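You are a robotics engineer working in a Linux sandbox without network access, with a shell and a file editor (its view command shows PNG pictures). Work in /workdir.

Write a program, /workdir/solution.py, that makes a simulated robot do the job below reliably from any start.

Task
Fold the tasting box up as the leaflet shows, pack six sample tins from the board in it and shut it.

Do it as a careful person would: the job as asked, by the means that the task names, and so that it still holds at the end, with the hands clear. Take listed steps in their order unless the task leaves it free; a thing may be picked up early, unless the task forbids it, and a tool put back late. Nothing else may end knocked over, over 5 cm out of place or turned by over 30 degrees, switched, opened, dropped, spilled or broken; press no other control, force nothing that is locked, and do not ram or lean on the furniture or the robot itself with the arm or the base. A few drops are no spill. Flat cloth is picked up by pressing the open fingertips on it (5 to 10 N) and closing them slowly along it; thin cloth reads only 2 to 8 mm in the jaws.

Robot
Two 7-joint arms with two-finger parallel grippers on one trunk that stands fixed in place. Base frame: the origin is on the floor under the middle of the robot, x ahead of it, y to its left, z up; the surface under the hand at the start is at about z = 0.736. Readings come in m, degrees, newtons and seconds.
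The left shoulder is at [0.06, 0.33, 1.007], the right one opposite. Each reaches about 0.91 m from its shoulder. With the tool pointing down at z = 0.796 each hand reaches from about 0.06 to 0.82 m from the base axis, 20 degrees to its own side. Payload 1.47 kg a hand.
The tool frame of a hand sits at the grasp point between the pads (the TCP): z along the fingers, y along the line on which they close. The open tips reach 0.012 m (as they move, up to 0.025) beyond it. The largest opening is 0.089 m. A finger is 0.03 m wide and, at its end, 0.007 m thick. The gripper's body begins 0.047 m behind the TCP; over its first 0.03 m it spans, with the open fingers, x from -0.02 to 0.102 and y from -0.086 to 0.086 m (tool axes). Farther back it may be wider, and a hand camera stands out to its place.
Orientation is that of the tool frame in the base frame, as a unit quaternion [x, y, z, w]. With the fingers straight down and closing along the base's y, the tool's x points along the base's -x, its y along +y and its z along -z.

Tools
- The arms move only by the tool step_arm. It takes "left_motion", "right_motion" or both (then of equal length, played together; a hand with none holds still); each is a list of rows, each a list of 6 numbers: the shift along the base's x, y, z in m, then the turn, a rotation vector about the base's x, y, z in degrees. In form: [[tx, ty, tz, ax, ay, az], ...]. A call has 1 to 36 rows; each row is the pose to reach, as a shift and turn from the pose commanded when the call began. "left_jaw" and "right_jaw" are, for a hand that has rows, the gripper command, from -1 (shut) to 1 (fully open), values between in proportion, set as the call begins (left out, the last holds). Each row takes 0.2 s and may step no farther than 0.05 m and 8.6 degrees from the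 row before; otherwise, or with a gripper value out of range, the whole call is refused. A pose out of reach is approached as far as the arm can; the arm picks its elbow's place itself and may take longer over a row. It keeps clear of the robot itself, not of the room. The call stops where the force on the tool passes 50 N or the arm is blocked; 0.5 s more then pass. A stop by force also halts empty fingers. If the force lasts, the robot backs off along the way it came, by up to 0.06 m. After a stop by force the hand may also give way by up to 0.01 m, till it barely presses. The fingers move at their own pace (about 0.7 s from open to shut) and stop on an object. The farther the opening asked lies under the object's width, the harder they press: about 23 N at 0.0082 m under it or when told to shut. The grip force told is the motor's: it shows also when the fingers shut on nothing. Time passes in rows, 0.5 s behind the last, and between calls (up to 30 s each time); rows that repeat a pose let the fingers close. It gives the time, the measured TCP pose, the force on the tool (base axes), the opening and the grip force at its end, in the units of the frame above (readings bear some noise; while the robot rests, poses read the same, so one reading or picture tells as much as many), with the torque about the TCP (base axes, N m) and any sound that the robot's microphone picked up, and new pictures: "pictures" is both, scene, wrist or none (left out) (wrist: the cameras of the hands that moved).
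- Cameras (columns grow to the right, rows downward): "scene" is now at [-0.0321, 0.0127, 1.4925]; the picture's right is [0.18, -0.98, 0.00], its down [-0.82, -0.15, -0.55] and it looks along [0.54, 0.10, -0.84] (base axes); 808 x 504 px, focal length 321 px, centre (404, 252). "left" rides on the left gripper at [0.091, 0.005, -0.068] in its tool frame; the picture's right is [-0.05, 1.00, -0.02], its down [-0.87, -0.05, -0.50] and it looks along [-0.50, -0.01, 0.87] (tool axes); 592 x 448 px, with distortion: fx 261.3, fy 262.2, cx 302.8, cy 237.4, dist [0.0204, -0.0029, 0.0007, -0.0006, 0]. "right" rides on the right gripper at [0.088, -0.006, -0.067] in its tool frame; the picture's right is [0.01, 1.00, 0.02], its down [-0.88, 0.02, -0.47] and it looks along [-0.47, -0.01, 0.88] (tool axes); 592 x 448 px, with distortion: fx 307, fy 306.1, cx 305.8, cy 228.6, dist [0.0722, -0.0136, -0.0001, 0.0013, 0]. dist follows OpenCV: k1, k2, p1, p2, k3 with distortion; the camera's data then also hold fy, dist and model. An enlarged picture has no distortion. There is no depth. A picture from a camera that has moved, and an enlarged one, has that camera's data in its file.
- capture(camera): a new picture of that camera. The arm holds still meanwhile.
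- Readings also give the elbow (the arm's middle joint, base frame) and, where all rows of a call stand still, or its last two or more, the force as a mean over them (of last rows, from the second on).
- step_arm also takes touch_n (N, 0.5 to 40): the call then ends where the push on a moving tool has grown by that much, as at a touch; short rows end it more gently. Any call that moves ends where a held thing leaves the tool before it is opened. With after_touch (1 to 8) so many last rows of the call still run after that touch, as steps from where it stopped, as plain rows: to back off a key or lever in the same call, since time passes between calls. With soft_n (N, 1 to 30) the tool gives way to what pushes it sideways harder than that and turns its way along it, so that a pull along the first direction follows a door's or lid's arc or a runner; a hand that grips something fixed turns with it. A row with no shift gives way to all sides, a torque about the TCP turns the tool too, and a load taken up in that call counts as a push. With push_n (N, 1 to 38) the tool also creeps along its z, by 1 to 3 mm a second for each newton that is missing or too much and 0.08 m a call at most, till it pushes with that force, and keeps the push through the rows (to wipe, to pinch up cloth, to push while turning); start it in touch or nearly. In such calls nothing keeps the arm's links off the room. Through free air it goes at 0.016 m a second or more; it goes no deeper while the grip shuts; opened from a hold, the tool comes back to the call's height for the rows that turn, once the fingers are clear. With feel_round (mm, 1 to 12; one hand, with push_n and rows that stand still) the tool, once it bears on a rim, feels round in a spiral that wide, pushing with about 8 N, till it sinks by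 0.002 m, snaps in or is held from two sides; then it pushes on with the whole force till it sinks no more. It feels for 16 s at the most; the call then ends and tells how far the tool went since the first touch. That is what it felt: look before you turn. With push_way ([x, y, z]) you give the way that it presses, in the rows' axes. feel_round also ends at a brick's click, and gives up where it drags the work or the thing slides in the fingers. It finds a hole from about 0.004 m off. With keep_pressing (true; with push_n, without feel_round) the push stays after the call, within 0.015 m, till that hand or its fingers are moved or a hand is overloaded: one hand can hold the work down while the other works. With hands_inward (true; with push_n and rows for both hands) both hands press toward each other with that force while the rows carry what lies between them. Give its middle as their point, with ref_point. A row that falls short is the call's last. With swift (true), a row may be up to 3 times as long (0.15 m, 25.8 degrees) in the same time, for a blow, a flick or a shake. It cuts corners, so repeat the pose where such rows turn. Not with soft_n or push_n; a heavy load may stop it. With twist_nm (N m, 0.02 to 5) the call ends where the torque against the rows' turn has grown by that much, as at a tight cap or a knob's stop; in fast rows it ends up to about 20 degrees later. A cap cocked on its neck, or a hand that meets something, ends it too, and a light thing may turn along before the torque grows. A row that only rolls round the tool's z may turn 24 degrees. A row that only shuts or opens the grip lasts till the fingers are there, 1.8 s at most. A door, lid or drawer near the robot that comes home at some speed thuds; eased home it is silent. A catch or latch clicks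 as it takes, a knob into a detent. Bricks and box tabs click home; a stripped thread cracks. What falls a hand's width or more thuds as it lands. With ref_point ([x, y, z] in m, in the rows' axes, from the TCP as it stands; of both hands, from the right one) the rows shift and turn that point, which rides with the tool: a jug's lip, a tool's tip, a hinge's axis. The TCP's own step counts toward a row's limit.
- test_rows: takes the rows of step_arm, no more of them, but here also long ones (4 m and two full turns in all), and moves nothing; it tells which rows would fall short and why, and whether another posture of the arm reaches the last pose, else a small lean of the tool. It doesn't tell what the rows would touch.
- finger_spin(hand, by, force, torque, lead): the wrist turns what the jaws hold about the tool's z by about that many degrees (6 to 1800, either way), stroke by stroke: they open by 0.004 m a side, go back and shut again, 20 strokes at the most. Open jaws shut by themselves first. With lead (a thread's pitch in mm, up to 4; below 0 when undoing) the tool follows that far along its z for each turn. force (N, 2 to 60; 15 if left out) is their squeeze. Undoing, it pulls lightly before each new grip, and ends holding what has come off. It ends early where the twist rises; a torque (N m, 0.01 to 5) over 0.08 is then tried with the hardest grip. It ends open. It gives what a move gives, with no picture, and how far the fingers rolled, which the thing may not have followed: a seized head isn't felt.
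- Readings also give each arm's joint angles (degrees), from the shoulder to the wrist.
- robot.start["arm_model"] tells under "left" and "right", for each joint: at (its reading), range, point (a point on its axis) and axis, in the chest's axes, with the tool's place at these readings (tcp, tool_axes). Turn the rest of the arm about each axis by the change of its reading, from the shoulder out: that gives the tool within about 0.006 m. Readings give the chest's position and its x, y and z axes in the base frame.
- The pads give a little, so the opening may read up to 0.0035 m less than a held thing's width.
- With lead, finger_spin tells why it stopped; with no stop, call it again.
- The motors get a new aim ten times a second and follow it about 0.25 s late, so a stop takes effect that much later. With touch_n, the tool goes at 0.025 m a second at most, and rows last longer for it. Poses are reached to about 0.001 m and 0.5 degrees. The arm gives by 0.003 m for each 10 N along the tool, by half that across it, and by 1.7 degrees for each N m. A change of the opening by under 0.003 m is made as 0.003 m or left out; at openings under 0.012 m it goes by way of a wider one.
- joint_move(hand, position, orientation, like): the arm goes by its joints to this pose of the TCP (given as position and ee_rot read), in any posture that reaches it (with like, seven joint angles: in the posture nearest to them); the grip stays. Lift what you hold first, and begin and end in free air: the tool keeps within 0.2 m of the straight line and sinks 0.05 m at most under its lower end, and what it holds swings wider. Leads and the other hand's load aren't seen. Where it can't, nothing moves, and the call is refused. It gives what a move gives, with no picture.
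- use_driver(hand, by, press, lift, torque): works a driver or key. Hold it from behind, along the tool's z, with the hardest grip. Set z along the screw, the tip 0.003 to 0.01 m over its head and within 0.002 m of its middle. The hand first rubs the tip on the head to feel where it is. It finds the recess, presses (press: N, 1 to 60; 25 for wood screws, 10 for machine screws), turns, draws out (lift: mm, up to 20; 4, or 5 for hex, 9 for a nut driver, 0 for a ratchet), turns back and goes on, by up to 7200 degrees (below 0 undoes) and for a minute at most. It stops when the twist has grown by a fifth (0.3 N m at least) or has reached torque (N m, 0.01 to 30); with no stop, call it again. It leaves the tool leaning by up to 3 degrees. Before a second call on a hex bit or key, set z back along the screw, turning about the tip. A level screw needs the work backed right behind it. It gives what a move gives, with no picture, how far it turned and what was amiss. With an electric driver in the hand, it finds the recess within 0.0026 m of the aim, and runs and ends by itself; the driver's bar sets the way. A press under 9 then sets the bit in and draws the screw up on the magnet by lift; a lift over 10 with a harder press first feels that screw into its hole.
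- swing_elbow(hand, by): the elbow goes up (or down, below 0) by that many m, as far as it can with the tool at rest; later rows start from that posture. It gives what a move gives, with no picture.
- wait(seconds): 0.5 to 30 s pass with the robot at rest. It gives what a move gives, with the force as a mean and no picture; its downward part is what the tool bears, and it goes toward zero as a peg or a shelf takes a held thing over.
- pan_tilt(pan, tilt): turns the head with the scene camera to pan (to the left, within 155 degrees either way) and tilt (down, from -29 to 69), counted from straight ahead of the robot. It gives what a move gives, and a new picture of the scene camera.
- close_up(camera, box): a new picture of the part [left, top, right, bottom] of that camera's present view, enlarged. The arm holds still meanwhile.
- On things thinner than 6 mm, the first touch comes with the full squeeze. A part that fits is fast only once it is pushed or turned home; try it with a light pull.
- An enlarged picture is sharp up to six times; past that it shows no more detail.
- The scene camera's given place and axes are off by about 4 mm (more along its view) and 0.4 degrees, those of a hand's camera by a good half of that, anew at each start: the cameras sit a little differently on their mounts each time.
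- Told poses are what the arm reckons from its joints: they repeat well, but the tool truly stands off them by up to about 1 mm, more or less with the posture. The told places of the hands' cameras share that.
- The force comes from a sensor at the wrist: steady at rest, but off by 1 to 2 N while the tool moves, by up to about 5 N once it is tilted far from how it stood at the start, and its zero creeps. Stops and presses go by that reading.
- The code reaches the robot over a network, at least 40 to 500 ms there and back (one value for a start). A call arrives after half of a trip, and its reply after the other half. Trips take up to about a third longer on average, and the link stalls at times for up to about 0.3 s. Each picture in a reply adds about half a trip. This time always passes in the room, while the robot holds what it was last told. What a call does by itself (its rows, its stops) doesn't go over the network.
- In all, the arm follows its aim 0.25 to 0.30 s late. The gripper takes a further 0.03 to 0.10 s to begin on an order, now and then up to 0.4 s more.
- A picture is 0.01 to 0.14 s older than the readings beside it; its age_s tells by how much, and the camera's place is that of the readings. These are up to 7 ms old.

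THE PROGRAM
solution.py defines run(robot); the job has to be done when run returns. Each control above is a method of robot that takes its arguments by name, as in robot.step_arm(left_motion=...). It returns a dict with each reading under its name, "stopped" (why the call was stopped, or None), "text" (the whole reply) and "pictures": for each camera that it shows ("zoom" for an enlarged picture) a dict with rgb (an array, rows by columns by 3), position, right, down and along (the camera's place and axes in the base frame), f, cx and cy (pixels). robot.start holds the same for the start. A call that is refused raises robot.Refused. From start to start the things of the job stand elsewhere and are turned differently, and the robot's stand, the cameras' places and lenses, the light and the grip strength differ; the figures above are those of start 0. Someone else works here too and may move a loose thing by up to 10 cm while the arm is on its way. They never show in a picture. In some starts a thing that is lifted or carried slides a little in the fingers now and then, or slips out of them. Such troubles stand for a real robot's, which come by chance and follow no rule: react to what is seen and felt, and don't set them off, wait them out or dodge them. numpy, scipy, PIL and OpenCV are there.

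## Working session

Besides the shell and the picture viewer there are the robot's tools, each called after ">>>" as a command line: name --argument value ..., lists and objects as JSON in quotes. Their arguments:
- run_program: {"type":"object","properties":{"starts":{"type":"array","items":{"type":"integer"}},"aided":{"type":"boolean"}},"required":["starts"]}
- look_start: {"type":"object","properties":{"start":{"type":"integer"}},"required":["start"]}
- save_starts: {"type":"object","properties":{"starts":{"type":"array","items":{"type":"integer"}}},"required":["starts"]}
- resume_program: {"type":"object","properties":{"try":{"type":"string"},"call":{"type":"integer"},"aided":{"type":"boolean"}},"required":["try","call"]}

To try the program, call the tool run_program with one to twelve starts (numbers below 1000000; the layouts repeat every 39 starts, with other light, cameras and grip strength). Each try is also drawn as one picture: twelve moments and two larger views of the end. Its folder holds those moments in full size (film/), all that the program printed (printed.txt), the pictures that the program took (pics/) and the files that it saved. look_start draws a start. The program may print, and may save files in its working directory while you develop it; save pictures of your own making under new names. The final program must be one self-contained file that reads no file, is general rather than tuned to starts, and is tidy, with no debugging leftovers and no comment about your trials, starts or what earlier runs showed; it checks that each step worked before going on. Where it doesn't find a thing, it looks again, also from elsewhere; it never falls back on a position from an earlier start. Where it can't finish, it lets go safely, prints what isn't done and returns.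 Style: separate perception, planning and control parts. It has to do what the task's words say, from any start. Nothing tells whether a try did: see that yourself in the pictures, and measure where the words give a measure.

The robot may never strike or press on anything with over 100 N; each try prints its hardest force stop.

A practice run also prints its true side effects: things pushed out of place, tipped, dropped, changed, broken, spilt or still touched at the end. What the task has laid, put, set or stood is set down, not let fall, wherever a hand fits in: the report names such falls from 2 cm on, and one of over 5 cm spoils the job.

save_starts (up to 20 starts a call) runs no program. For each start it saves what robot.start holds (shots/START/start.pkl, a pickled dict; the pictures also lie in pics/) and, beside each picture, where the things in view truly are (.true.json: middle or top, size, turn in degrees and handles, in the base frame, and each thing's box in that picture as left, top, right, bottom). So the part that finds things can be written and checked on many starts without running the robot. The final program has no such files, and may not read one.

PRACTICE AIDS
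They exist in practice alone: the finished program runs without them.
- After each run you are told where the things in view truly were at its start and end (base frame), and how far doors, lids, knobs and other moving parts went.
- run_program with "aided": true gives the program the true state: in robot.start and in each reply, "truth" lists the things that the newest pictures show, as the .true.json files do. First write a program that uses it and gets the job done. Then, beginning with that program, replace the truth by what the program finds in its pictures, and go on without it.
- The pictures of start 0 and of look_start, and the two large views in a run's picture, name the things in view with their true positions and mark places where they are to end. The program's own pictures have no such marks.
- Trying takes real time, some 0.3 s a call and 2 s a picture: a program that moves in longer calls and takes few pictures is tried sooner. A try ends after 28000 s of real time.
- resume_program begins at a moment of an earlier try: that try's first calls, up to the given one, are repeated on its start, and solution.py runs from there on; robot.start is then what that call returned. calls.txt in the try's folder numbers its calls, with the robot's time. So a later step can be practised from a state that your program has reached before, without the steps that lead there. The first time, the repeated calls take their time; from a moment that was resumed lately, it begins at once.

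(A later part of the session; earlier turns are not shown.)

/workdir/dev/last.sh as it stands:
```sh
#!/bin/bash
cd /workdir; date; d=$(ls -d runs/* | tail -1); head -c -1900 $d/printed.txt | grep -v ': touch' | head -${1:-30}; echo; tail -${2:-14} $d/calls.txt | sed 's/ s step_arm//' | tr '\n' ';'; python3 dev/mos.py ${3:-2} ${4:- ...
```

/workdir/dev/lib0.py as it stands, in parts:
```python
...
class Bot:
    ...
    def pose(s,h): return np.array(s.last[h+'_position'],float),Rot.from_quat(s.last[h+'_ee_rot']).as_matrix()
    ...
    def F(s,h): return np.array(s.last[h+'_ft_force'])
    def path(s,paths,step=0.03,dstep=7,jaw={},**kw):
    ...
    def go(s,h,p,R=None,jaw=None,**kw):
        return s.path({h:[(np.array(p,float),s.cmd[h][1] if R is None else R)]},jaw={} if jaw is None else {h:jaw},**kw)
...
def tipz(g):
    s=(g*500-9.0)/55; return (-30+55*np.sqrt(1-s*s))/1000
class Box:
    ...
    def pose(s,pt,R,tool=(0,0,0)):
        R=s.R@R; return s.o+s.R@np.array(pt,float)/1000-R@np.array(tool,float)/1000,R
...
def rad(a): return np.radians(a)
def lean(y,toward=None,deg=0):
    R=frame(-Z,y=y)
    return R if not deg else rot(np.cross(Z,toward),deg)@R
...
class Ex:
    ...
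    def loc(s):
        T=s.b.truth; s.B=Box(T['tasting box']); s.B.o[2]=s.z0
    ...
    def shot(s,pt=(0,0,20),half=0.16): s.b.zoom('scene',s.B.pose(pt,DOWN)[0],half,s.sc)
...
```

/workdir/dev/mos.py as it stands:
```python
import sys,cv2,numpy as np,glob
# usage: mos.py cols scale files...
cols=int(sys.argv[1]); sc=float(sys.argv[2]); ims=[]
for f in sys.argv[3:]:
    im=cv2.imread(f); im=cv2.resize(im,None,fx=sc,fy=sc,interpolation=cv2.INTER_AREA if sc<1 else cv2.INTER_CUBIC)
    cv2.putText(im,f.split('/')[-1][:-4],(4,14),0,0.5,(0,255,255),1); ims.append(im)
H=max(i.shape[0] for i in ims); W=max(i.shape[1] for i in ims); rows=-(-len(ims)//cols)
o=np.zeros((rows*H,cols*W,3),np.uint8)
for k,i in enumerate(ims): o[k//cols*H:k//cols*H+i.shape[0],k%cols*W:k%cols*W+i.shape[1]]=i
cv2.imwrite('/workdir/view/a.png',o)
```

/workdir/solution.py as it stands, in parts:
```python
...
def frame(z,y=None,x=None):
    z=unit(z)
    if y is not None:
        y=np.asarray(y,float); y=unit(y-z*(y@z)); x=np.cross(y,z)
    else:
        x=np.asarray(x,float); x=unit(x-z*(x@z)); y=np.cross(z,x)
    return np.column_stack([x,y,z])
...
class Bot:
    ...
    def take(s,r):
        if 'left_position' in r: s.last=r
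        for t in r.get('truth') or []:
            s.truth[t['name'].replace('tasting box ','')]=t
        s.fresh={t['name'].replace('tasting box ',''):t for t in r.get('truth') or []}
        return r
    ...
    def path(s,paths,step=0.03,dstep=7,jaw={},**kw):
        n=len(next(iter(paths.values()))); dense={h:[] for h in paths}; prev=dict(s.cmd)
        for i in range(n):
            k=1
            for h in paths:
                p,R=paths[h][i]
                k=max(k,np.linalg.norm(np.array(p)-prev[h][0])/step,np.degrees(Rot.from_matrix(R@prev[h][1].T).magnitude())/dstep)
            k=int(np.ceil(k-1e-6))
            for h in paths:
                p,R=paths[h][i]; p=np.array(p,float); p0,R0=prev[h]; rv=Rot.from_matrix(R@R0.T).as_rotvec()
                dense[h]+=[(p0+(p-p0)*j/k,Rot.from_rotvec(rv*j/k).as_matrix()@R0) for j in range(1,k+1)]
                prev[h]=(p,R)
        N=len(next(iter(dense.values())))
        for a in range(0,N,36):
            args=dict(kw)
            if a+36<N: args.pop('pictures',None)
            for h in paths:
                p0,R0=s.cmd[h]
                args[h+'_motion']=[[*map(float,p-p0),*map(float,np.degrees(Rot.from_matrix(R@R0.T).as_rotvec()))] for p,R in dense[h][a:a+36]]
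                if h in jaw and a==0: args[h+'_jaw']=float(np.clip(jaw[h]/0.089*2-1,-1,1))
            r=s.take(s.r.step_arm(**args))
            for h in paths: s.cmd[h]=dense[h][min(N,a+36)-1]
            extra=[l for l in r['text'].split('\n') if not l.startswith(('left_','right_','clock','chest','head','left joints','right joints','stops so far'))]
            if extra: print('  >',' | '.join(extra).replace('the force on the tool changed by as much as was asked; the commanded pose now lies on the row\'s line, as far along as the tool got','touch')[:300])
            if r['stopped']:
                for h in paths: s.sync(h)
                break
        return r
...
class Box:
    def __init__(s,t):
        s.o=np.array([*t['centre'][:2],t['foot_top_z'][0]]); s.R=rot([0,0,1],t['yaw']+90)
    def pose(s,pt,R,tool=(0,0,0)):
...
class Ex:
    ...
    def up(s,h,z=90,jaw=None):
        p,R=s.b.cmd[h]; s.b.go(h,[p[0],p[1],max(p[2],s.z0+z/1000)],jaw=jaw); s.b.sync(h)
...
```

>>> resume_program --try "019_start2" --call 146 --aided true

```text
start 2: the program ran to its end; ended at 321 s after 11 calls; force stops 0; side effects: taster is still touched; picture: runs/023_start2/film.png
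truly, at the start (base frame, m): tasting box middle [0.552, 0.159, 0.744], turned -97.0 degrees; sample tin middle [0.529, -0.057, 0.764], turned -16.0 degrees; tasting box inside top [0.553, 0.159, 0.745], turned -97.0 degrees; sample tin middle [0.676, -0.095, 0.764], turned 92.0 degrees; sample tin middle [0.515, -0.132, 0.764], turned 132.0 degrees; sample tin middle [0.585, -0.087, 0.764], turned -33.0 degrees; sample tin middle [0.674, -0.169, 0.764], turned -41.0 degrees; sample tin middle [0.607, -0.154, 0.764], turned -102.0 degrees; tasting box wall top middle [0.432, 0.174, 0.744], turned to -0.0 degrees (shut 90.0, open 0.0); tasting box inner wall middle [0.405, 0.177, 0.744], turned to 0.0 degrees (shut 90.0, open 0.0); tasting box front wall middle [0.459, 0.17, 0.744], turned to -0.0 degrees (shut 90.0, open 0.0); tasting box right front ear middle [0.444, 0.061, 0.744], turned to -0.0 degrees (shut 90.0, open 0.0); tasting box left front ear middle [0.471, 0.28, 0.744], turned to -0.0 degrees (shut 90.0, open 0.0); tasting box right side middle [0.538, 0.049, 0.744], turned to 0.0 degrees (shut 90.0, open 0.0); tasting box left side middle [0.565, 0.269, 0.744], turned to 0.0 degrees (shut 90.0, open 0.0); board middle [0.599, -0.129, 0.747], turned -102.0 degrees
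truly, at the end (base frame, m): tasting box middle [0.562, 0.15, 0.744], turned -102.0 degrees; sample tin middle [0.529, -0.057, 0.764], turned -16.0 degrees; tasting box inside top [0.564, 0.149, 0.745], turned -102.0 degrees; sample tin middle [0.515, -0.132, 0.764], turned 132.0 degrees; sample tin middle [0.585, -0.087, 0.764], turned -33.0 degrees; sample tin middle [0.674, -0.169, 0.764], turned -41.0 degrees; sample tin middle [0.607, -0.154, 0.764], turned -102.0 degrees; tasting box inner wall middle [0.446, 0.174, 0.775], turned to 1.5 degrees (shut 90.0, open 0.0); tasting box wall top middle [0.447, 0.174, 0.748], turned to 85.7 degrees (shut 90.0, open 0.0); tasting box front wall middle [0.471, 0.169, 0.744], turned to 0.6 degrees (shut 90.0, open 0.0); tasting box right side middle [0.542, 0.055, 0.766], turned to 66.2 degrees (shut 90.0, open 0.0); tasting box right back ear middle [0.617, 0.065, 0.776], turned to 78.3 degrees (shut 90.0, open 0.0); tasting box back wall middle [0.653, 0.131, 0.744], turned to 0.0 degrees (shut 90.0, open 0.0); tasting box right front ear middle [0.476, 0.096, 0.777], turned to 76.1 degrees (shut 90.0, open 0.0); tasting box left front ear middle [0.506, 0.234, 0.778], turned to 77.9 degrees (shut 90.0, open 0.0); tasting box left back ear middle [0.647, 0.207, 0.777], turned to 77.7 degrees (shut 90.0, open 0.0)
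truly, parts that move: tasting box wall top turns from 90 (shut) to 0 (open) degrees: -0 at the start, -0 to 150 on the way, 85.7 at the end; tasting box inner wall turns from 90 (shut) to 0 (open) degrees: 0 at the start, 0 to 13 on the way, 1.5 at the end; tasting box front wall turns from 90 (shut) to 0 (open) degrees: -0 at the start, -0 to 7 on the way, 0.6 at the end; tasting box right front ear turns from 90 (shut) to 0 (open) degrees: -0 at the start, -0 to 94.2 on the way, 76.1 at the end; tasting box left front ear turns from 90 (shut) to 0 (open) degrees: -0 at the start, -0 to 94.1 on the way, 77.9 at the end; tasting box right side turns from 90 (shut) to 0 (open) degrees: 0 at the start, 0 to 66.2 on the way, 66.2 at the end; tasting box left side turns from 90 (shut) to 0 (open) degrees: 0 at the start, 0 to 0 on the way, 0 at the end; tasting box right back ear turns from 90 (shut) to 0 (open) degrees: 78.3 at the start, 78.3 to 78.3 on the way, 78.3 at the end
40 [-0.0, 28.6, 8.0, None, 66.2, 77.7, 75.9] [-9.   2.   4.2] [0.562, 0.15] -102.0 305.5
70 [3.1, 52.1, 13.0, None, 66.2, 77.7, 75.9] [-3.6  1.1  1.9] [0.562, 0.15] -102.0 307.6
100 [7.0, 76.6, 11.8, None, 66.2, 77.7, 75.9] [-3.1  0.3  2.3] [0.562, 0.15] -102.0 309.8
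130 [4.8, 115.5, 10.1, None, 66.2, 77.7, 76.9] [-2.3  0.   1.9] [0.562, 0.15] -102.0 311.9
160 [0.2, 149.2, 9.3, None, 66.2, 94.1, 94.1] [-2.3 -0.4  2.1] [0.562, 0.15] -102.0 314.0
rest [0.6, 85.7, 1.5, None, 66.2, 77.9, 76.1] [ 0.5 -0.2  0.1] [0.562, 0.15] -102.0 320.6
```

```bash
cd /workdir && dev/last.sh 20 3 2 0.8
```

```text
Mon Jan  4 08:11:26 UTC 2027

155 317.3 s close_up;156 320.6;157 321.0 s close_up;
```

```bash
cd /workdir && cat > dev/e12.py <<'E'
def run(robot):
    x=Ex(robot); b=x.b; B=x.B
    n=('front wall','wall top','inner wall','left side','right side','left front ear','right front ear'); h='left'
    def log(tag): print(tag,[b.fresh[m]['now'] if m in b.fresh else None for m in n],b.F(h)@B.R,b.truth['tasting box']['centre'][:2],b.truth['tasting box']['yaw'],b.last['clock'])
    g=0.034; v=0; e=lambda a:-U*np.cos(rad(a))+Z*np.sin(rad(a)); tz=tipz(g)*1000; R=lean(U)
    H=np.array([-118,v,1.5])
    def E(a,r,d=10):
        k=np.interp(a,[15,45],[14,0.01]); return B.pose(H+r*e(a)+1.5*e(a-90)-d*e(max(a,90-k)),lean(U,-U,k),(0,-17,tz))
    def C(be,th,r=35):
        p=np.array([-69,v,1.5])+48.3*e(be)+6.3*e(be+min(th-12,95))+r*e(be+th)+(1.5-2)*e(be+th-90); return B.pose(p,R,(0,-17,tz))
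    b.path({h:[E(40,70),E(13,58)]},jaw={h:g},step=0.015)
    b.path({h:[E(15,50),E(15,47)]+[E(a,np.interp(a,[50,90],[46,50])) for a in np.arange(20,91,7)]+[C(7,98)]}); log('curl'); x.loc(); B=x.B
    b.path({h:[C(a,98) for a in np.arange(10,61,5)]}); log(60)
    for be,th in((70,100),(78,104),(84,112),(87,125),(89,140),(90,155)):
        b.go(h,*C(be,th),step=0.003); log((be,th))
        if th in(100,112,140,155): x.shot((-50,0,30),0.13)
E
cat dev/lib0.py dev/e12.py > solution.py
```

```text
(no output)
```

>>> resume_program --try "019_start2" --call 146 --aided true

```text
start 2: the program ran to its end; ended at 325 s after 14 calls; force stops 1, the hardest at 53 N; side effects: taster is still touched; taster inner is still touched; picture: runs/024_start2/film.png
truly, at the start (base frame, m): tasting box middle [0.552, 0.159, 0.744], turned -97.0 degrees; sample tin middle [0.529, -0.057, 0.764], turned -16.0 degrees; tasting box inside top [0.553, 0.159, 0.745], turned -97.0 degrees; sample tin middle [0.676, -0.095, 0.764], turned 92.0 degrees; sample tin middle [0.515, -0.132, 0.764], turned 132.0 degrees; sample tin middle [0.585, -0.087, 0.764], turned -33.0 degrees; sample tin middle [0.674, -0.169, 0.764], turned -41.0 degrees; sample tin middle [0.607, -0.154, 0.764], turned -102.0 degrees; tasting box wall top middle [0.432, 0.174, 0.744], turned to -0.0 degrees (shut 90.0, open 0.0); tasting box inner wall middle [0.405, 0.177, 0.744], turned to 0.0 degrees (shut 90.0, open 0.0); tasting box front wall middle [0.459, 0.17, 0.744], turned to -0.0 degrees (shut 90.0, open 0.0); tasting box right front ear middle [0.444, 0.061, 0.744], turned to -0.0 degrees (shut 90.0, open 0.0); tasting box left front ear middle [0.471, 0.28, 0.744], turned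 to -0.0 degrees (shut 90.0, open 0.0); tasting box right side middle [0.538, 0.049, 0.744], turned to 0.0 degrees (shut 90.0, open 0.0); tasting box left side middle [0.565, 0.269, 0.744], turned to 0.0 degrees (shut 90.0, open 0.0); board middle [0.599, -0.129, 0.747], turned -102.0 degrees
truly, at the end (base frame, m): tasting box middle [0.565, 0.147, 0.744], turned -103.0 degrees; sample tin middle [0.529, -0.057, 0.764], turned -16.0 degrees; tasting box inside top [0.567, 0.147, 0.745], turned -103.0 degrees; sample tin middle [0.515, -0.132, 0.764], turned 132.0 degrees; sample tin middle [0.585, -0.087, 0.764], turned -33.0 degrees; sample tin middle [0.674, -0.169, 0.764], turned -41.0 degrees; sample tin middle [0.607, -0.154, 0.764], turned -102.0 degrees; tasting box inner wall middle [0.531, 0.155, 0.794], turned to 6.4 degrees (shut 90.0, open 0.0); tasting box wall top middle [0.504, 0.161, 0.792], turned to 76.5 degrees (shut 90.0, open 0.0); tasting box front wall middle [0.499, 0.163, 0.768], turned to 93.9 degrees (shut 90.0, open 0.0); tasting box right back ear middle [0.62, 0.068, 0.772], turned to 78.3 degrees (shut 90.0, open 0.0); tasting box right side middle [0.545, 0.059, 0.767], turned to 80.2 degrees (shut 90.0, open 0.0); tasting box right front ear middle [0.508, 0.083, 0.77], turned to 149.0 degrees (shut 90.0, open 0.0); tasting box left front ear middle [0.54, 0.227, 0.77], turned to 142.9 degrees (shut 90.0, open 0.0); tasting box back wall middle [0.656, 0.126, 0.744], turned to 0.0 degrees (shut 90.0, open 0.0); tasting box left side middle [0.585, 0.235, 0.768], turned to 82.5 degrees (shut 90.0, open 0.0)
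truly, parts that move: tasting box wall top turns from 90 (shut) to 0 (open) degrees: -0 at the start, -0 to 87.6 on the way, 76.5 at the end; tasting box inner wall turns from 90 (shut) to 0 (open) degrees: 0 at the start, 0 to 11.5 on the way, 6.4 at the end; tasting box front wall turns from 90 (shut) to 0 (open) degrees: -0 at the start, -0 to 94.2 on the way, 93.9 at the end; tasting box right front ear turns from 90 (shut) to 0 (open) degrees: -0 at the start, -0 to 149.9 on the way, 149 at the end; tasting box left front ear turns from 90 (shut) to 0 (open) degrees: -0 at the start, -0 to 143.9 on the way, 142.9 at the end; tasting box right side turns from 90 (shut) to 0 (open) degrees: 0 at the start, 0 to 80.9 on the way, 80.2 at the end; tasting box left side turns from 90 (shut) to 0 (open) degrees: 0 at the start, 0 to 83 on the way, 82.5 at the end; tasting box right back ear turns from 90 (shut) to 0 (open) degrees: 78.3 at the start, 78.3 to 78.3 on the way, 78.3 at the end
curl [11.9, 79.6, 11.5, None, 66.2, 77.7, 75.9] [-3.   0.7  0.7] [0.562, 0.15] -102.0 306.9
60 [61.3, 87.6, 8.5, None, 67.6, 109.5, 108.0] [-2.3 -0.6  3.2] [0.562, 0.15] -102.0 310.0
(70, 100) [72.5, 87.3, 7.9, None, 72.6, 127.4, 125.5] [-1.3 -0.3  6.2] [0.562, 0.15] -102.0 311.8
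(78, 104) [79.3, 87.0, 7.6, None, 77.9, 139.1, 136.8] [-10.    2.1  13.9] [0.562, 0.15] -102.0 314.5
(84, 112) [80.0, 87.0, 7.4, 77.3, 78.1, 140.1, 137.9] [-24.5   3.9  33.1] [0.562, 0.15] -102.0 316.2
  > stopped in row 4 (left hand): the force on the tool passed its limit at 53 N (the readings are from after the stop) (hand on the other arm); the commanded pose is now the measured one
(87, 125) [77.6, 85.7, 6.7, 73.6, 73.6, 130.4, 130.4] [-1.   0.3  5.3] [0.563, 0.149] -102.0 318.5
(89, 140) [94.2, 76.6, 6.5, 83.0, 80.9, 143.9, 149.9] [-8.   3.4 27.4] [0.565, 0.147] -103.0 321.9
(90, 155) [94.0, 76.5, 6.4, 82.5, 80.3, 143.1, 149.1] [ 1.   3.8 28.9] [0.565, 0.147] -103.0 324.1
```

```bash
cd /workdir && dev/last.sh 20 15 2 0.8
```

```text
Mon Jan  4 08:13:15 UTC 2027

146 300.7 s close_up;147 301.3 s capture;148 303.2;149 306.9;150 310.0;151 311.8;152 312.2 s close_up;153 314.5;154 316.2;155 316.6 s close_up;156 318.5;157 321.9;158 322.2 s close_up;159 324.1;160 324.5 s close_up;
```

View /workdir/view/a.png

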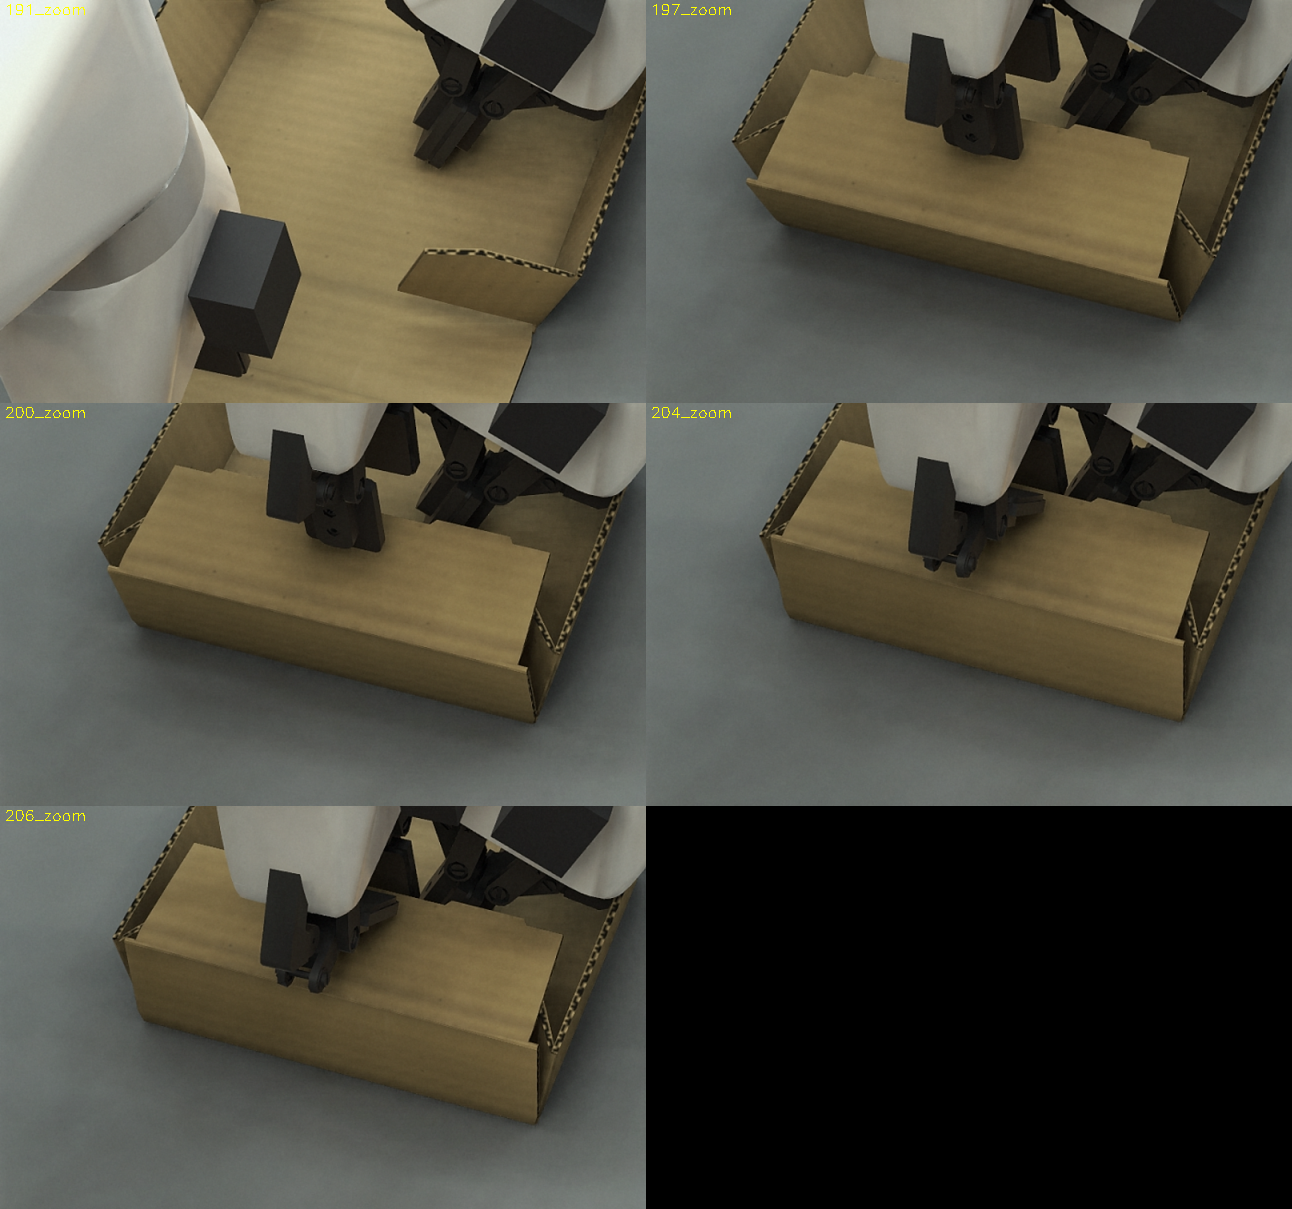

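```bash
cd /workdir
mkdir -p src && cat > src/a_geometry.py <<'E'
"""Fold the tasting box, pack six sample tins in it and shut it.

Lengths are in mm and angles in degrees. The box frame has its origin on the table under the
middle of the box's floor, U toward the lid, V to the left of U and Z up.
"""
from collections import namedtuple

import cv2
import numpy as np
from scipy import ndimage, optimize
from scipy.spatial.transform import Rotation

# ======================================================================================
# Geometry
# ======================================================================================

U, V, Z = np.eye(3)
Pose = namedtuple("Pose", "p R")


class Failure(Exception):
    """A step of the job did not work."""


def sin(angle):
    return np.sin(np.radians(angle))


def cos(angle):
    return np.cos(np.radians(angle))


def bearing(vector):
    return np.degrees(np.arctan2(vector[1], vector[0]))


def wrap(angle):
    return (angle + 180) % 360 - 180


def unit(vector):
    return np.asarray(vector, float) / np.linalg.norm(vector)


def turn(axis, angle):
    return Rotation.from_rotvec(unit(axis) * angle, degrees=True).as_matrix()


def turn_between(R0, R1):
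    return Rotation.from_matrix(R1 @ R0.T).as_rotvec(degrees=True)


def sweep(first, last, step):
    """Evenly spaced values from first to last, at most step apart."""
    return np.linspace(first, last, int(np.ceil(abs(last - first) / step)) + 1)


def attitude(camera, toward=U, lean=0):
    """Fingers down with the hand camera on the given side, the wrist then leant toward a side."""
    x = unit(camera)
    return turn(np.cross(Z, toward), lean) @ np.column_stack([x, np.cross(-Z, x), -Z])


class Frame:
    """An upright frame on the table."""

    def __init__(self, origin, yaw):
        self.origin, self.yaw, self.R = np.array(origin, float), yaw, turn(Z, yaw)

    def world(self, points):
        return self.origin + np.asarray(points, float) @ self.R.T

    def local(self, points):
        return (np.asarray(points, float) - self.origin) @ self.R

    def pose(self, point, R, spot=(0, 0, 0)):
        """The tool pose with attitude R that puts a spot of the tool on a point of this frame."""
        return Pose(self.world(point) - self.R @ R @ np.asarray(spot, float), self.R @ R)

    def where(self, pose, spot=(0, 0, 0)):
        return self.local(pose.p + pose.R @ np.asarray(spot, float))


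OPEN = 89.0


def tip_reach(gap):
    """How far the fingertips stand beyond the tool centre point at this opening."""
    return np.sqrt(55 ** 2 - (gap / 2 - 9) ** 2) - 30


def finger_points(gap):
    """Corner points of both fingers in the tool frame."""
    tip, half = tip_reach(gap), gap / 2
    corners = [(15, half, tip), (15, half + 6, tip), (8, half + 12.7, tip - 8),
               (15, half + 6, tip - 24), (8, half + 12.7, tip - 24)]
    return np.array([(x * a, y * b, z) for x, y, z in corners for a in (1, -1) for b in (1, -1)])


def lowest_spot(R, gap):
    points = finger_points(gap)
    height = (points @ R.T)[:, 2]
    return points[height < height.min() + 0.3].mean(0)


def pad_spot(R, side, gap):
    """The lower edge of the pad of the finger that is on the given side."""
    return np.array([0, np.sign(R[:, 1] @ side) * gap / 2, tip_reach(gap)])


class Flap:
    """A flap that lies flat at first: a point of its crease, the way it points and its length."""

    def __init__(self, name, u, v, out, length):
        self.name, self.crease, self.out, self.length = name, np.array([u, v, 1.5]), out, length

    def ray(self, angle):
        return self.out * cos(angle) + Z * sin(angle)


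E
cat > src/d_control.py <<'E'
# ======================================================================================
# Control: the arms
# ======================================================================================

class Arm:
    """One arm's readings and the pose it was last sent to."""

    def __init__(self, rig, name, side):
        self.rig, self.name, self.side = rig, name, side
        self.shoulder = np.array([60, 330 * side, 1007.0])
        self.aim = self.pose

    def _read(self, key):
        return np.array(self.rig.state[f"{self.name}_{key}"], float)

    @property
    def pose(self):
        return Pose(self._read("position") * 1000, Rotation.from_quat(self._read("ee_rot")).as_matrix())

    @property
    def force(self):
        return self._read("ft_force")

    @property
    def gap(self):
        return float(self._read("finger_gap")) * 1000

    @property
    def roll(self):
        """The last joint's angle, counted like a turn about the vertical."""
        return self._read("joint angles")[6] * self.side

    def wrist(self, pose):
        return pose.p - 247 * pose.R[:, 2] - self.shoulder

    def shifted(self, shift):
        return Pose(self.aim.p + shift, self.aim.R)

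    def go(self, *way, gap=None, **options):
        return self.rig.move({self: way}, {} if gap is None else {self: gap}, **options)

    def rise(self, height, **options):
        """Straight up into free air, where the measured pose is the commanded one."""
        if self.aim.p[2] < height - 1:
            self.go(self.shifted(Z * (height - self.aim.p[2])), **options)
            self.aim = self.pose

    def swing(self, goal):
        """Poses to the goal that turn the hand the way round which its last joint allows."""
        def split(R):
            axis = np.cross(-Z, R[:, 2])
            size = np.linalg.norm(axis)
            tilt = axis / max(size, 1e-9) * np.arctan2(size, -R[2, 2])
            return tilt, bearing(Rotation.from_rotvec(-tilt).apply(R[:, 0]))

        (tilt0, yaw0), (tilt1, yaw1) = split(self.aim.R), split(goal.R)
        roll = self.roll - (bearing(self.wrist(goal)) - bearing(self.wrist(self.aim)))
        change = wrap(yaw1 - yaw0 + roll) - roll
        return [Pose(self.aim.p + (goal.p - self.aim.p) * k,
                     Rotation.from_rotvec(tilt0 + (tilt1 - tilt0) * k).as_matrix()
                     @ turn(Z, yaw0 + change * k) @ attitude(U))
                for k in np.linspace(0, 1, int(abs(change) / 20) + 2)[1:]]

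    def travel(self, goal, height, gap=None):
        """Up to a safe height, and across to above the goal."""
        self.rise(height)
        above = Pose(np.array([*goal.p[:2], max(height, goal.p[2])]), goal.R)
        if self.go(*self.swing(above), gap=gap, step=60, angle=21, swift=True)["stopped"]:
            raise Failure(f"the {self.name} hand met something on its way")


class Rig:
    """Both arms: turns ways through poses into rows."""

    ROWS = 36

    def __init__(self, robot):
        self.robot, self.state = robot, robot.start
        self.left, self.right = Arm(self, "left", 1), Arm(self, "right", -1)
        self.arms = (self.left, self.right)

    def other(self, arm):
        return self.right if arm is self.left else self.left

    def wait(self, seconds):
        self.state = self.robot.wait(seconds=seconds)

    def _rows(self, ways, step, angle):
        rows, last = {arm: [] for arm in ways}, [arm.aim for arm in ways]
        for poses in zip(*ways.values()):
            legs = [(b.p - a.p, turn_between(a.R, b.R)) for a, b in zip(last, poses)]
            size = max(max(np.linalg.norm(d) / step, np.linalg.norm(w) / angle) for d, w in legs)
            for k in np.linspace(0, 1, max(1, int(np.ceil(size - 1e-6))) + 1)[1:]:
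                for arm, a, (d, w) in zip(ways, last, legs):
                    rows[arm].append(Pose(a.p + d * k, Rotation.from_rotvec(w * k, degrees=True).as_matrix() @ a.R))
            last = poses
        return rows

    def move(self, ways, gaps=None, step=40, angle=8, **options):
        """Move the given arms together, each through its list of poses."""
        rows = self._rows(ways, step, angle)
        jaws = {f"{arm.name}_jaw": float(np.clip(gap / OPEN * 2 - 1, -1, 1)) for arm, gap in (gaps or {}).items()}
        for first in range(0, len(next(iter(rows.values()))), self.ROWS):
            part = {arm: poses[first:first + self.ROWS] for arm, poses in rows.items()}
            motions = {f"{arm.name}_motion": [[*((q.p - arm.aim.p) / 1000).tolist(),
                                               *turn_between(arm.aim.R, q.R).tolist()] for q in poses]
                       for arm, poses in part.items()}
            self.state = self.robot.step_arm(**motions, **jaws, **options)
            jaws = {}
            for arm, poses in part.items():
                arm.aim = arm.pose if self.state["stopped"] else poses[-1]
            if self.state["stopped"]:
                break
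        return self.state


E
cat > dev/job1.py <<'E'
class Job:
    HOOK = 34

    def __init__(self, robot):
        self.rig = Rig(robot)
        self.left, self.right = self.rig.arms
        self.box = None

    def force(self, arm):
        return arm.force @ self.box.R

    def approach(self, arm, goal, gap, clear=105):
        arm.travel(goal, self.box.origin[2] + clear, gap)
        near = [Pose(goal.p + Z * z, goal.R) for z in (14, 4, 0)]
        if arm.go(*near, step=30)["stopped"]:
            raise Failure(f"the {arm.name} hand met something")

    def hold(self, arm, u, v, force=26):
        R = attitude(arm.side * V, arm.side * V, 25)
        self.approach(arm, self.box.pose((u, v, 3), R, lowest_spot(R, 0)), 0)
        arm.go(*[arm.aim] * 5, push_n=force, soft_n=1, keep_pressing=True, push_way=[0, 0, -1])
        arm.aim = arm.pose
        log('hold', self.box.where(arm.pose, lowest_spot(R, 0)), self.force(arm))
        self.locate()

    def lift_edge(self, arm, flap, top=45, preload=7):
        box, R = self.box, self.hook_attitude(arm, flap, 8)
        spot = pad_spot(R, flap.out, self.HOOK)
        outside = flap.crease + flap.out * (flap.length + 5)
        self.approach(arm, box.pose(outside + 4 * Z, R, spot), self.HOOK)
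        arm.aim = arm.pose
        zero = self.force(arm)
        arm.go(box.pose(outside - 3.5 * Z, R, spot), step=3)
        level = box.where(arm.pose, spot)[2] + 0.2 - 1.5
        log('seat', box.where(arm.pose, spot), self.force(arm) - zero)

        def at(angle, depth):
            return box.pose(flap.crease + (flap.length - depth) * flap.ray(angle) + level * flap.ray(angle + 90), R, spot)

        arm.go(at(0, -5), *[at(0, d) for d in sweep(-1, preload, 3)], *[at(a, preload) for a in sweep(0, top, 5)])
        log('lift', box.where(arm.pose, spot), self.force(arm) - zero)
        return (self.force(arm) - zero) @ flap.out > 2

    def hook_attitude(self, arm, flap, lean):
        camera = U if abs(flap.out @ V) > 0.5 else arm.side * V
        return attitude(camera, flap.out, lean)

    def push_pose(self, arm, flap, angle, lean, preload=0, overlap=10):
        R = self.hook_attitude(arm, flap, lean)
        point = (flap.crease + (flap.length - preload) * flap.ray(angle) + 1.5 * flap.ray(angle - 90)
                 - overlap * flap.ray(max(angle, 90 - lean)))
        return self.box.pose(point, R, pad_spot(R, flap.out, self.HOOK))

    def catch_way(self, arm, flap, last, lean=8):
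        """From a lifted edge: let it sink, get the pad behind it and push it on to an angle."""
        at = lambda *a, **k: self.push_pose(arm, flap, *a, **k)
        way = [at(45, 10, -14), at(24, 16, -12), at(12, 16, -10), at(12, 16, -5), at(13, 16, 0), at(14, 16, 3)]
        return way + [at(a, np.interp(a, [15, 50], [16, lean]), np.interp(a, [50, 90], [4, 0])) for a in sweep(19, last, 8)]

    def crease(self, arm, flap, peak, dwell):
        if not self.lift_edge(arm, flap):
            raise Failure('slip')
        self.locate()
        arm.go(*self.catch_way(arm, flap, peak))
        log('peak', self.force(arm))
        self.rig.wait(dwell)
        log('dwell', self.force(arm))
        arm.go(*[self.push_pose(arm, flap, a, 8, np.interp(a, [70, 110], [-14, 0])) for a in sweep(peak - 15, 70, 18)])
        log('rest', self.force(arm))
        self.locate()

    def fold_ear(self, arm, end, peak=150):
        out = arm.side * V
        R, spot, height = attitude(U, out, 12), np.array([0, 0, tip_reach(0)]), 24
        fingers = (finger_points(0) - spot) @ R.T
        crease = 65.5 * end * U + 87.5 * out + height * Z

        def at(angle, radius=42):
            ray, normal = (end * U * cos(a) - out * sin(a) for a in (angle, angle + 90))
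            return self.box.pose(crease + radius * ray - normal * (1.5 + (fingers @ normal).max()), R, spot)

        self.approach(arm, at(-48), 0)
        arm.go(*[at(a) for a in sweep(-35, peak, 12)], *[at(peak)] * 4)
        log('ear', self.force(arm))
        arm.go(*[at(a) for a in sweep(peak - 18, 72, 20)])
        log('rest')

    def roll_front(self):
        arm, v = self.left, 15
        flap = Flap('inner wall', -118.3, v, -U, 50.2)
        if not self.lift_edge(arm, flap, top=48, preload=8):
            raise Failure('slip')
        self.locate()
        arm.go(*self.catch_way(arm, flap, 118, lean=0))
        log('curl', self.force(arm))
        arm.go(*[self.push_pose(arm, flap, a, 0, np.interp(a, [45, 70], [-14, 0])) for a in sweep(100, 45, 18)])
        log('rest')
        self.locate()
        shot(self, (-50, 0, 30), 130)
E
cat > dev/aid.py <<'E'

# ---------------- dev only
np.set_printoptions(suppress=True,precision=1,linewidth=170)
SHORT={'left side':'Ls','right side':'Rs','left front ear':'Lfe','right front ear':'Rfe','left back ear':'Lbe','right back ear':'Rbe','front wall':'fw','wall top':'top','inner wall':'in','back wall':'bw','lid':'lid','left lid wing':'Lw','right lid wing':'Rw'}
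class Spy:
    def __init__(s,robot):
        s._r=robot; s.truth={}; s.shown={}; s.tins=[]; s.clock=0; s.Refused=robot.Refused; s.n=0
        s.start=robot.start if 'left_position' in robot.start else robot.wait(seconds=0.5)
        s._take(s.start); globals()['SPY']=s
    def _take(s,r):
        s.clock=r.get('clock',s.clock)
        T=r.get('truth') or []
        for t in T: s.truth[t['name'].replace('tasting box ','')]=t
        if any(t['name']=='sample tin' for t in T): s.tins=[t for t in T if t['name']=='sample tin']
        return r
    def __getattr__(s,name):
        f=getattr(s._r,name)
        def g(**k):
            r=s._take(f(**k)); s.n+=1
            if name in('step_arm','wait'):
                extra=[l for l in r['text'].split('\n') if not l.startswith(('left_','right_','clock','chest','head','left joints','right joints','stops so far'))]
                if extra: print('  >',' | '.join(extra)[:170])
            return r
        return g
def log(*a):
    ch=''
    for n,t in SPY.truth.items():
        if 'now' in t and abs(t['now']-SPY.shown.get(n,0))>0.7: SPY.shown[n]=t['now']; ch+=' %s=%.0f'%(SHORT.get(n,n),t['now'])
    t=SPY.truth.get('tasting box')
    if t:
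        b=(t['centre'][0],t['centre'][1],t['yaw'],t['tilt'])
        if b!=SPY.shown.get('box'): SPY.shown['box']=b; ch+=' box%s'%(b,)
    print('%.0f'%SPY.clock,*[round(x,1) if isinstance(x,float) else x for x in a],ch)
def shot(job,pt=(0,0,20),half=160,cam='scene'):
    p=SPY.scene if cam=='scene' else SPY.capture(camera=cam)['pictures'][cam]
    d=job.box.world(pt)/1000-p['position']; z=d@p['along']; u=p['cx']+p['f']*(d@p['right'])/z; v=p['cy']+p['f']*(d@p['down'])/z
    H,W=p['rgb'].shape[:2]; hw=p['f']*half/1000/z; hh=hw*H/W
    SPY.close_up(camera=cam,box=[int(max(0,u-hw)),int(max(0,v-hh)),int(min(W,u+hw)),int(min(H,v+hh))])
def true_locate(job):
    t=SPY.truth['tasting box']
    if job.box is None: job.z0=t['foot_top_z'][0]*1000
    job.box=Frame([t['centre'][0]*1000,t['centre'][1]*1000,job.z0],t['yaw']+90)
def aided_job(robot):
    spy=Spy(robot); spy.scene=spy.capture(camera='scene')['pictures']['scene']; Job.locate=true_locate
    job=Job(spy); job.locate(); return job
E
cat > dev/t1.py <<'E'
def run(robot):
    j=aided_job(robot); L,R=j.left,j.right
    side=lambda a:Flap('side',0,86.5*a.side,a.side*V,48.2)
    L.travel(j.box.pose((0,150,120),attitude(U)),j.z0+120)
    j.hold(R,0,-45); j.crease(L,side(L),175,5)
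    L.rise(j.z0+105); j.hold(L,0,45); j.crease(R,side(R),175,5)
    j.fold_ear(R,1); j.fold_ear(R,-1)
    j.hold(R,25,-45); j.fold_ear(L,1); j.fold_ear(L,-1); shot(j)
    j.roll_front()
E
cat > dev/mk.sh <<'E'
#!/bin/bash
cd /workdir; cat src/a_geometry.py src/d_control.py dev/job1.py dev/aid.py dev/$1.py > solution.py; python3 -m py_compile solution.py; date
E
chmod +x dev/mk.sh; dev/mk.sh t1
```

```text
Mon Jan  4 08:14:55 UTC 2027
```

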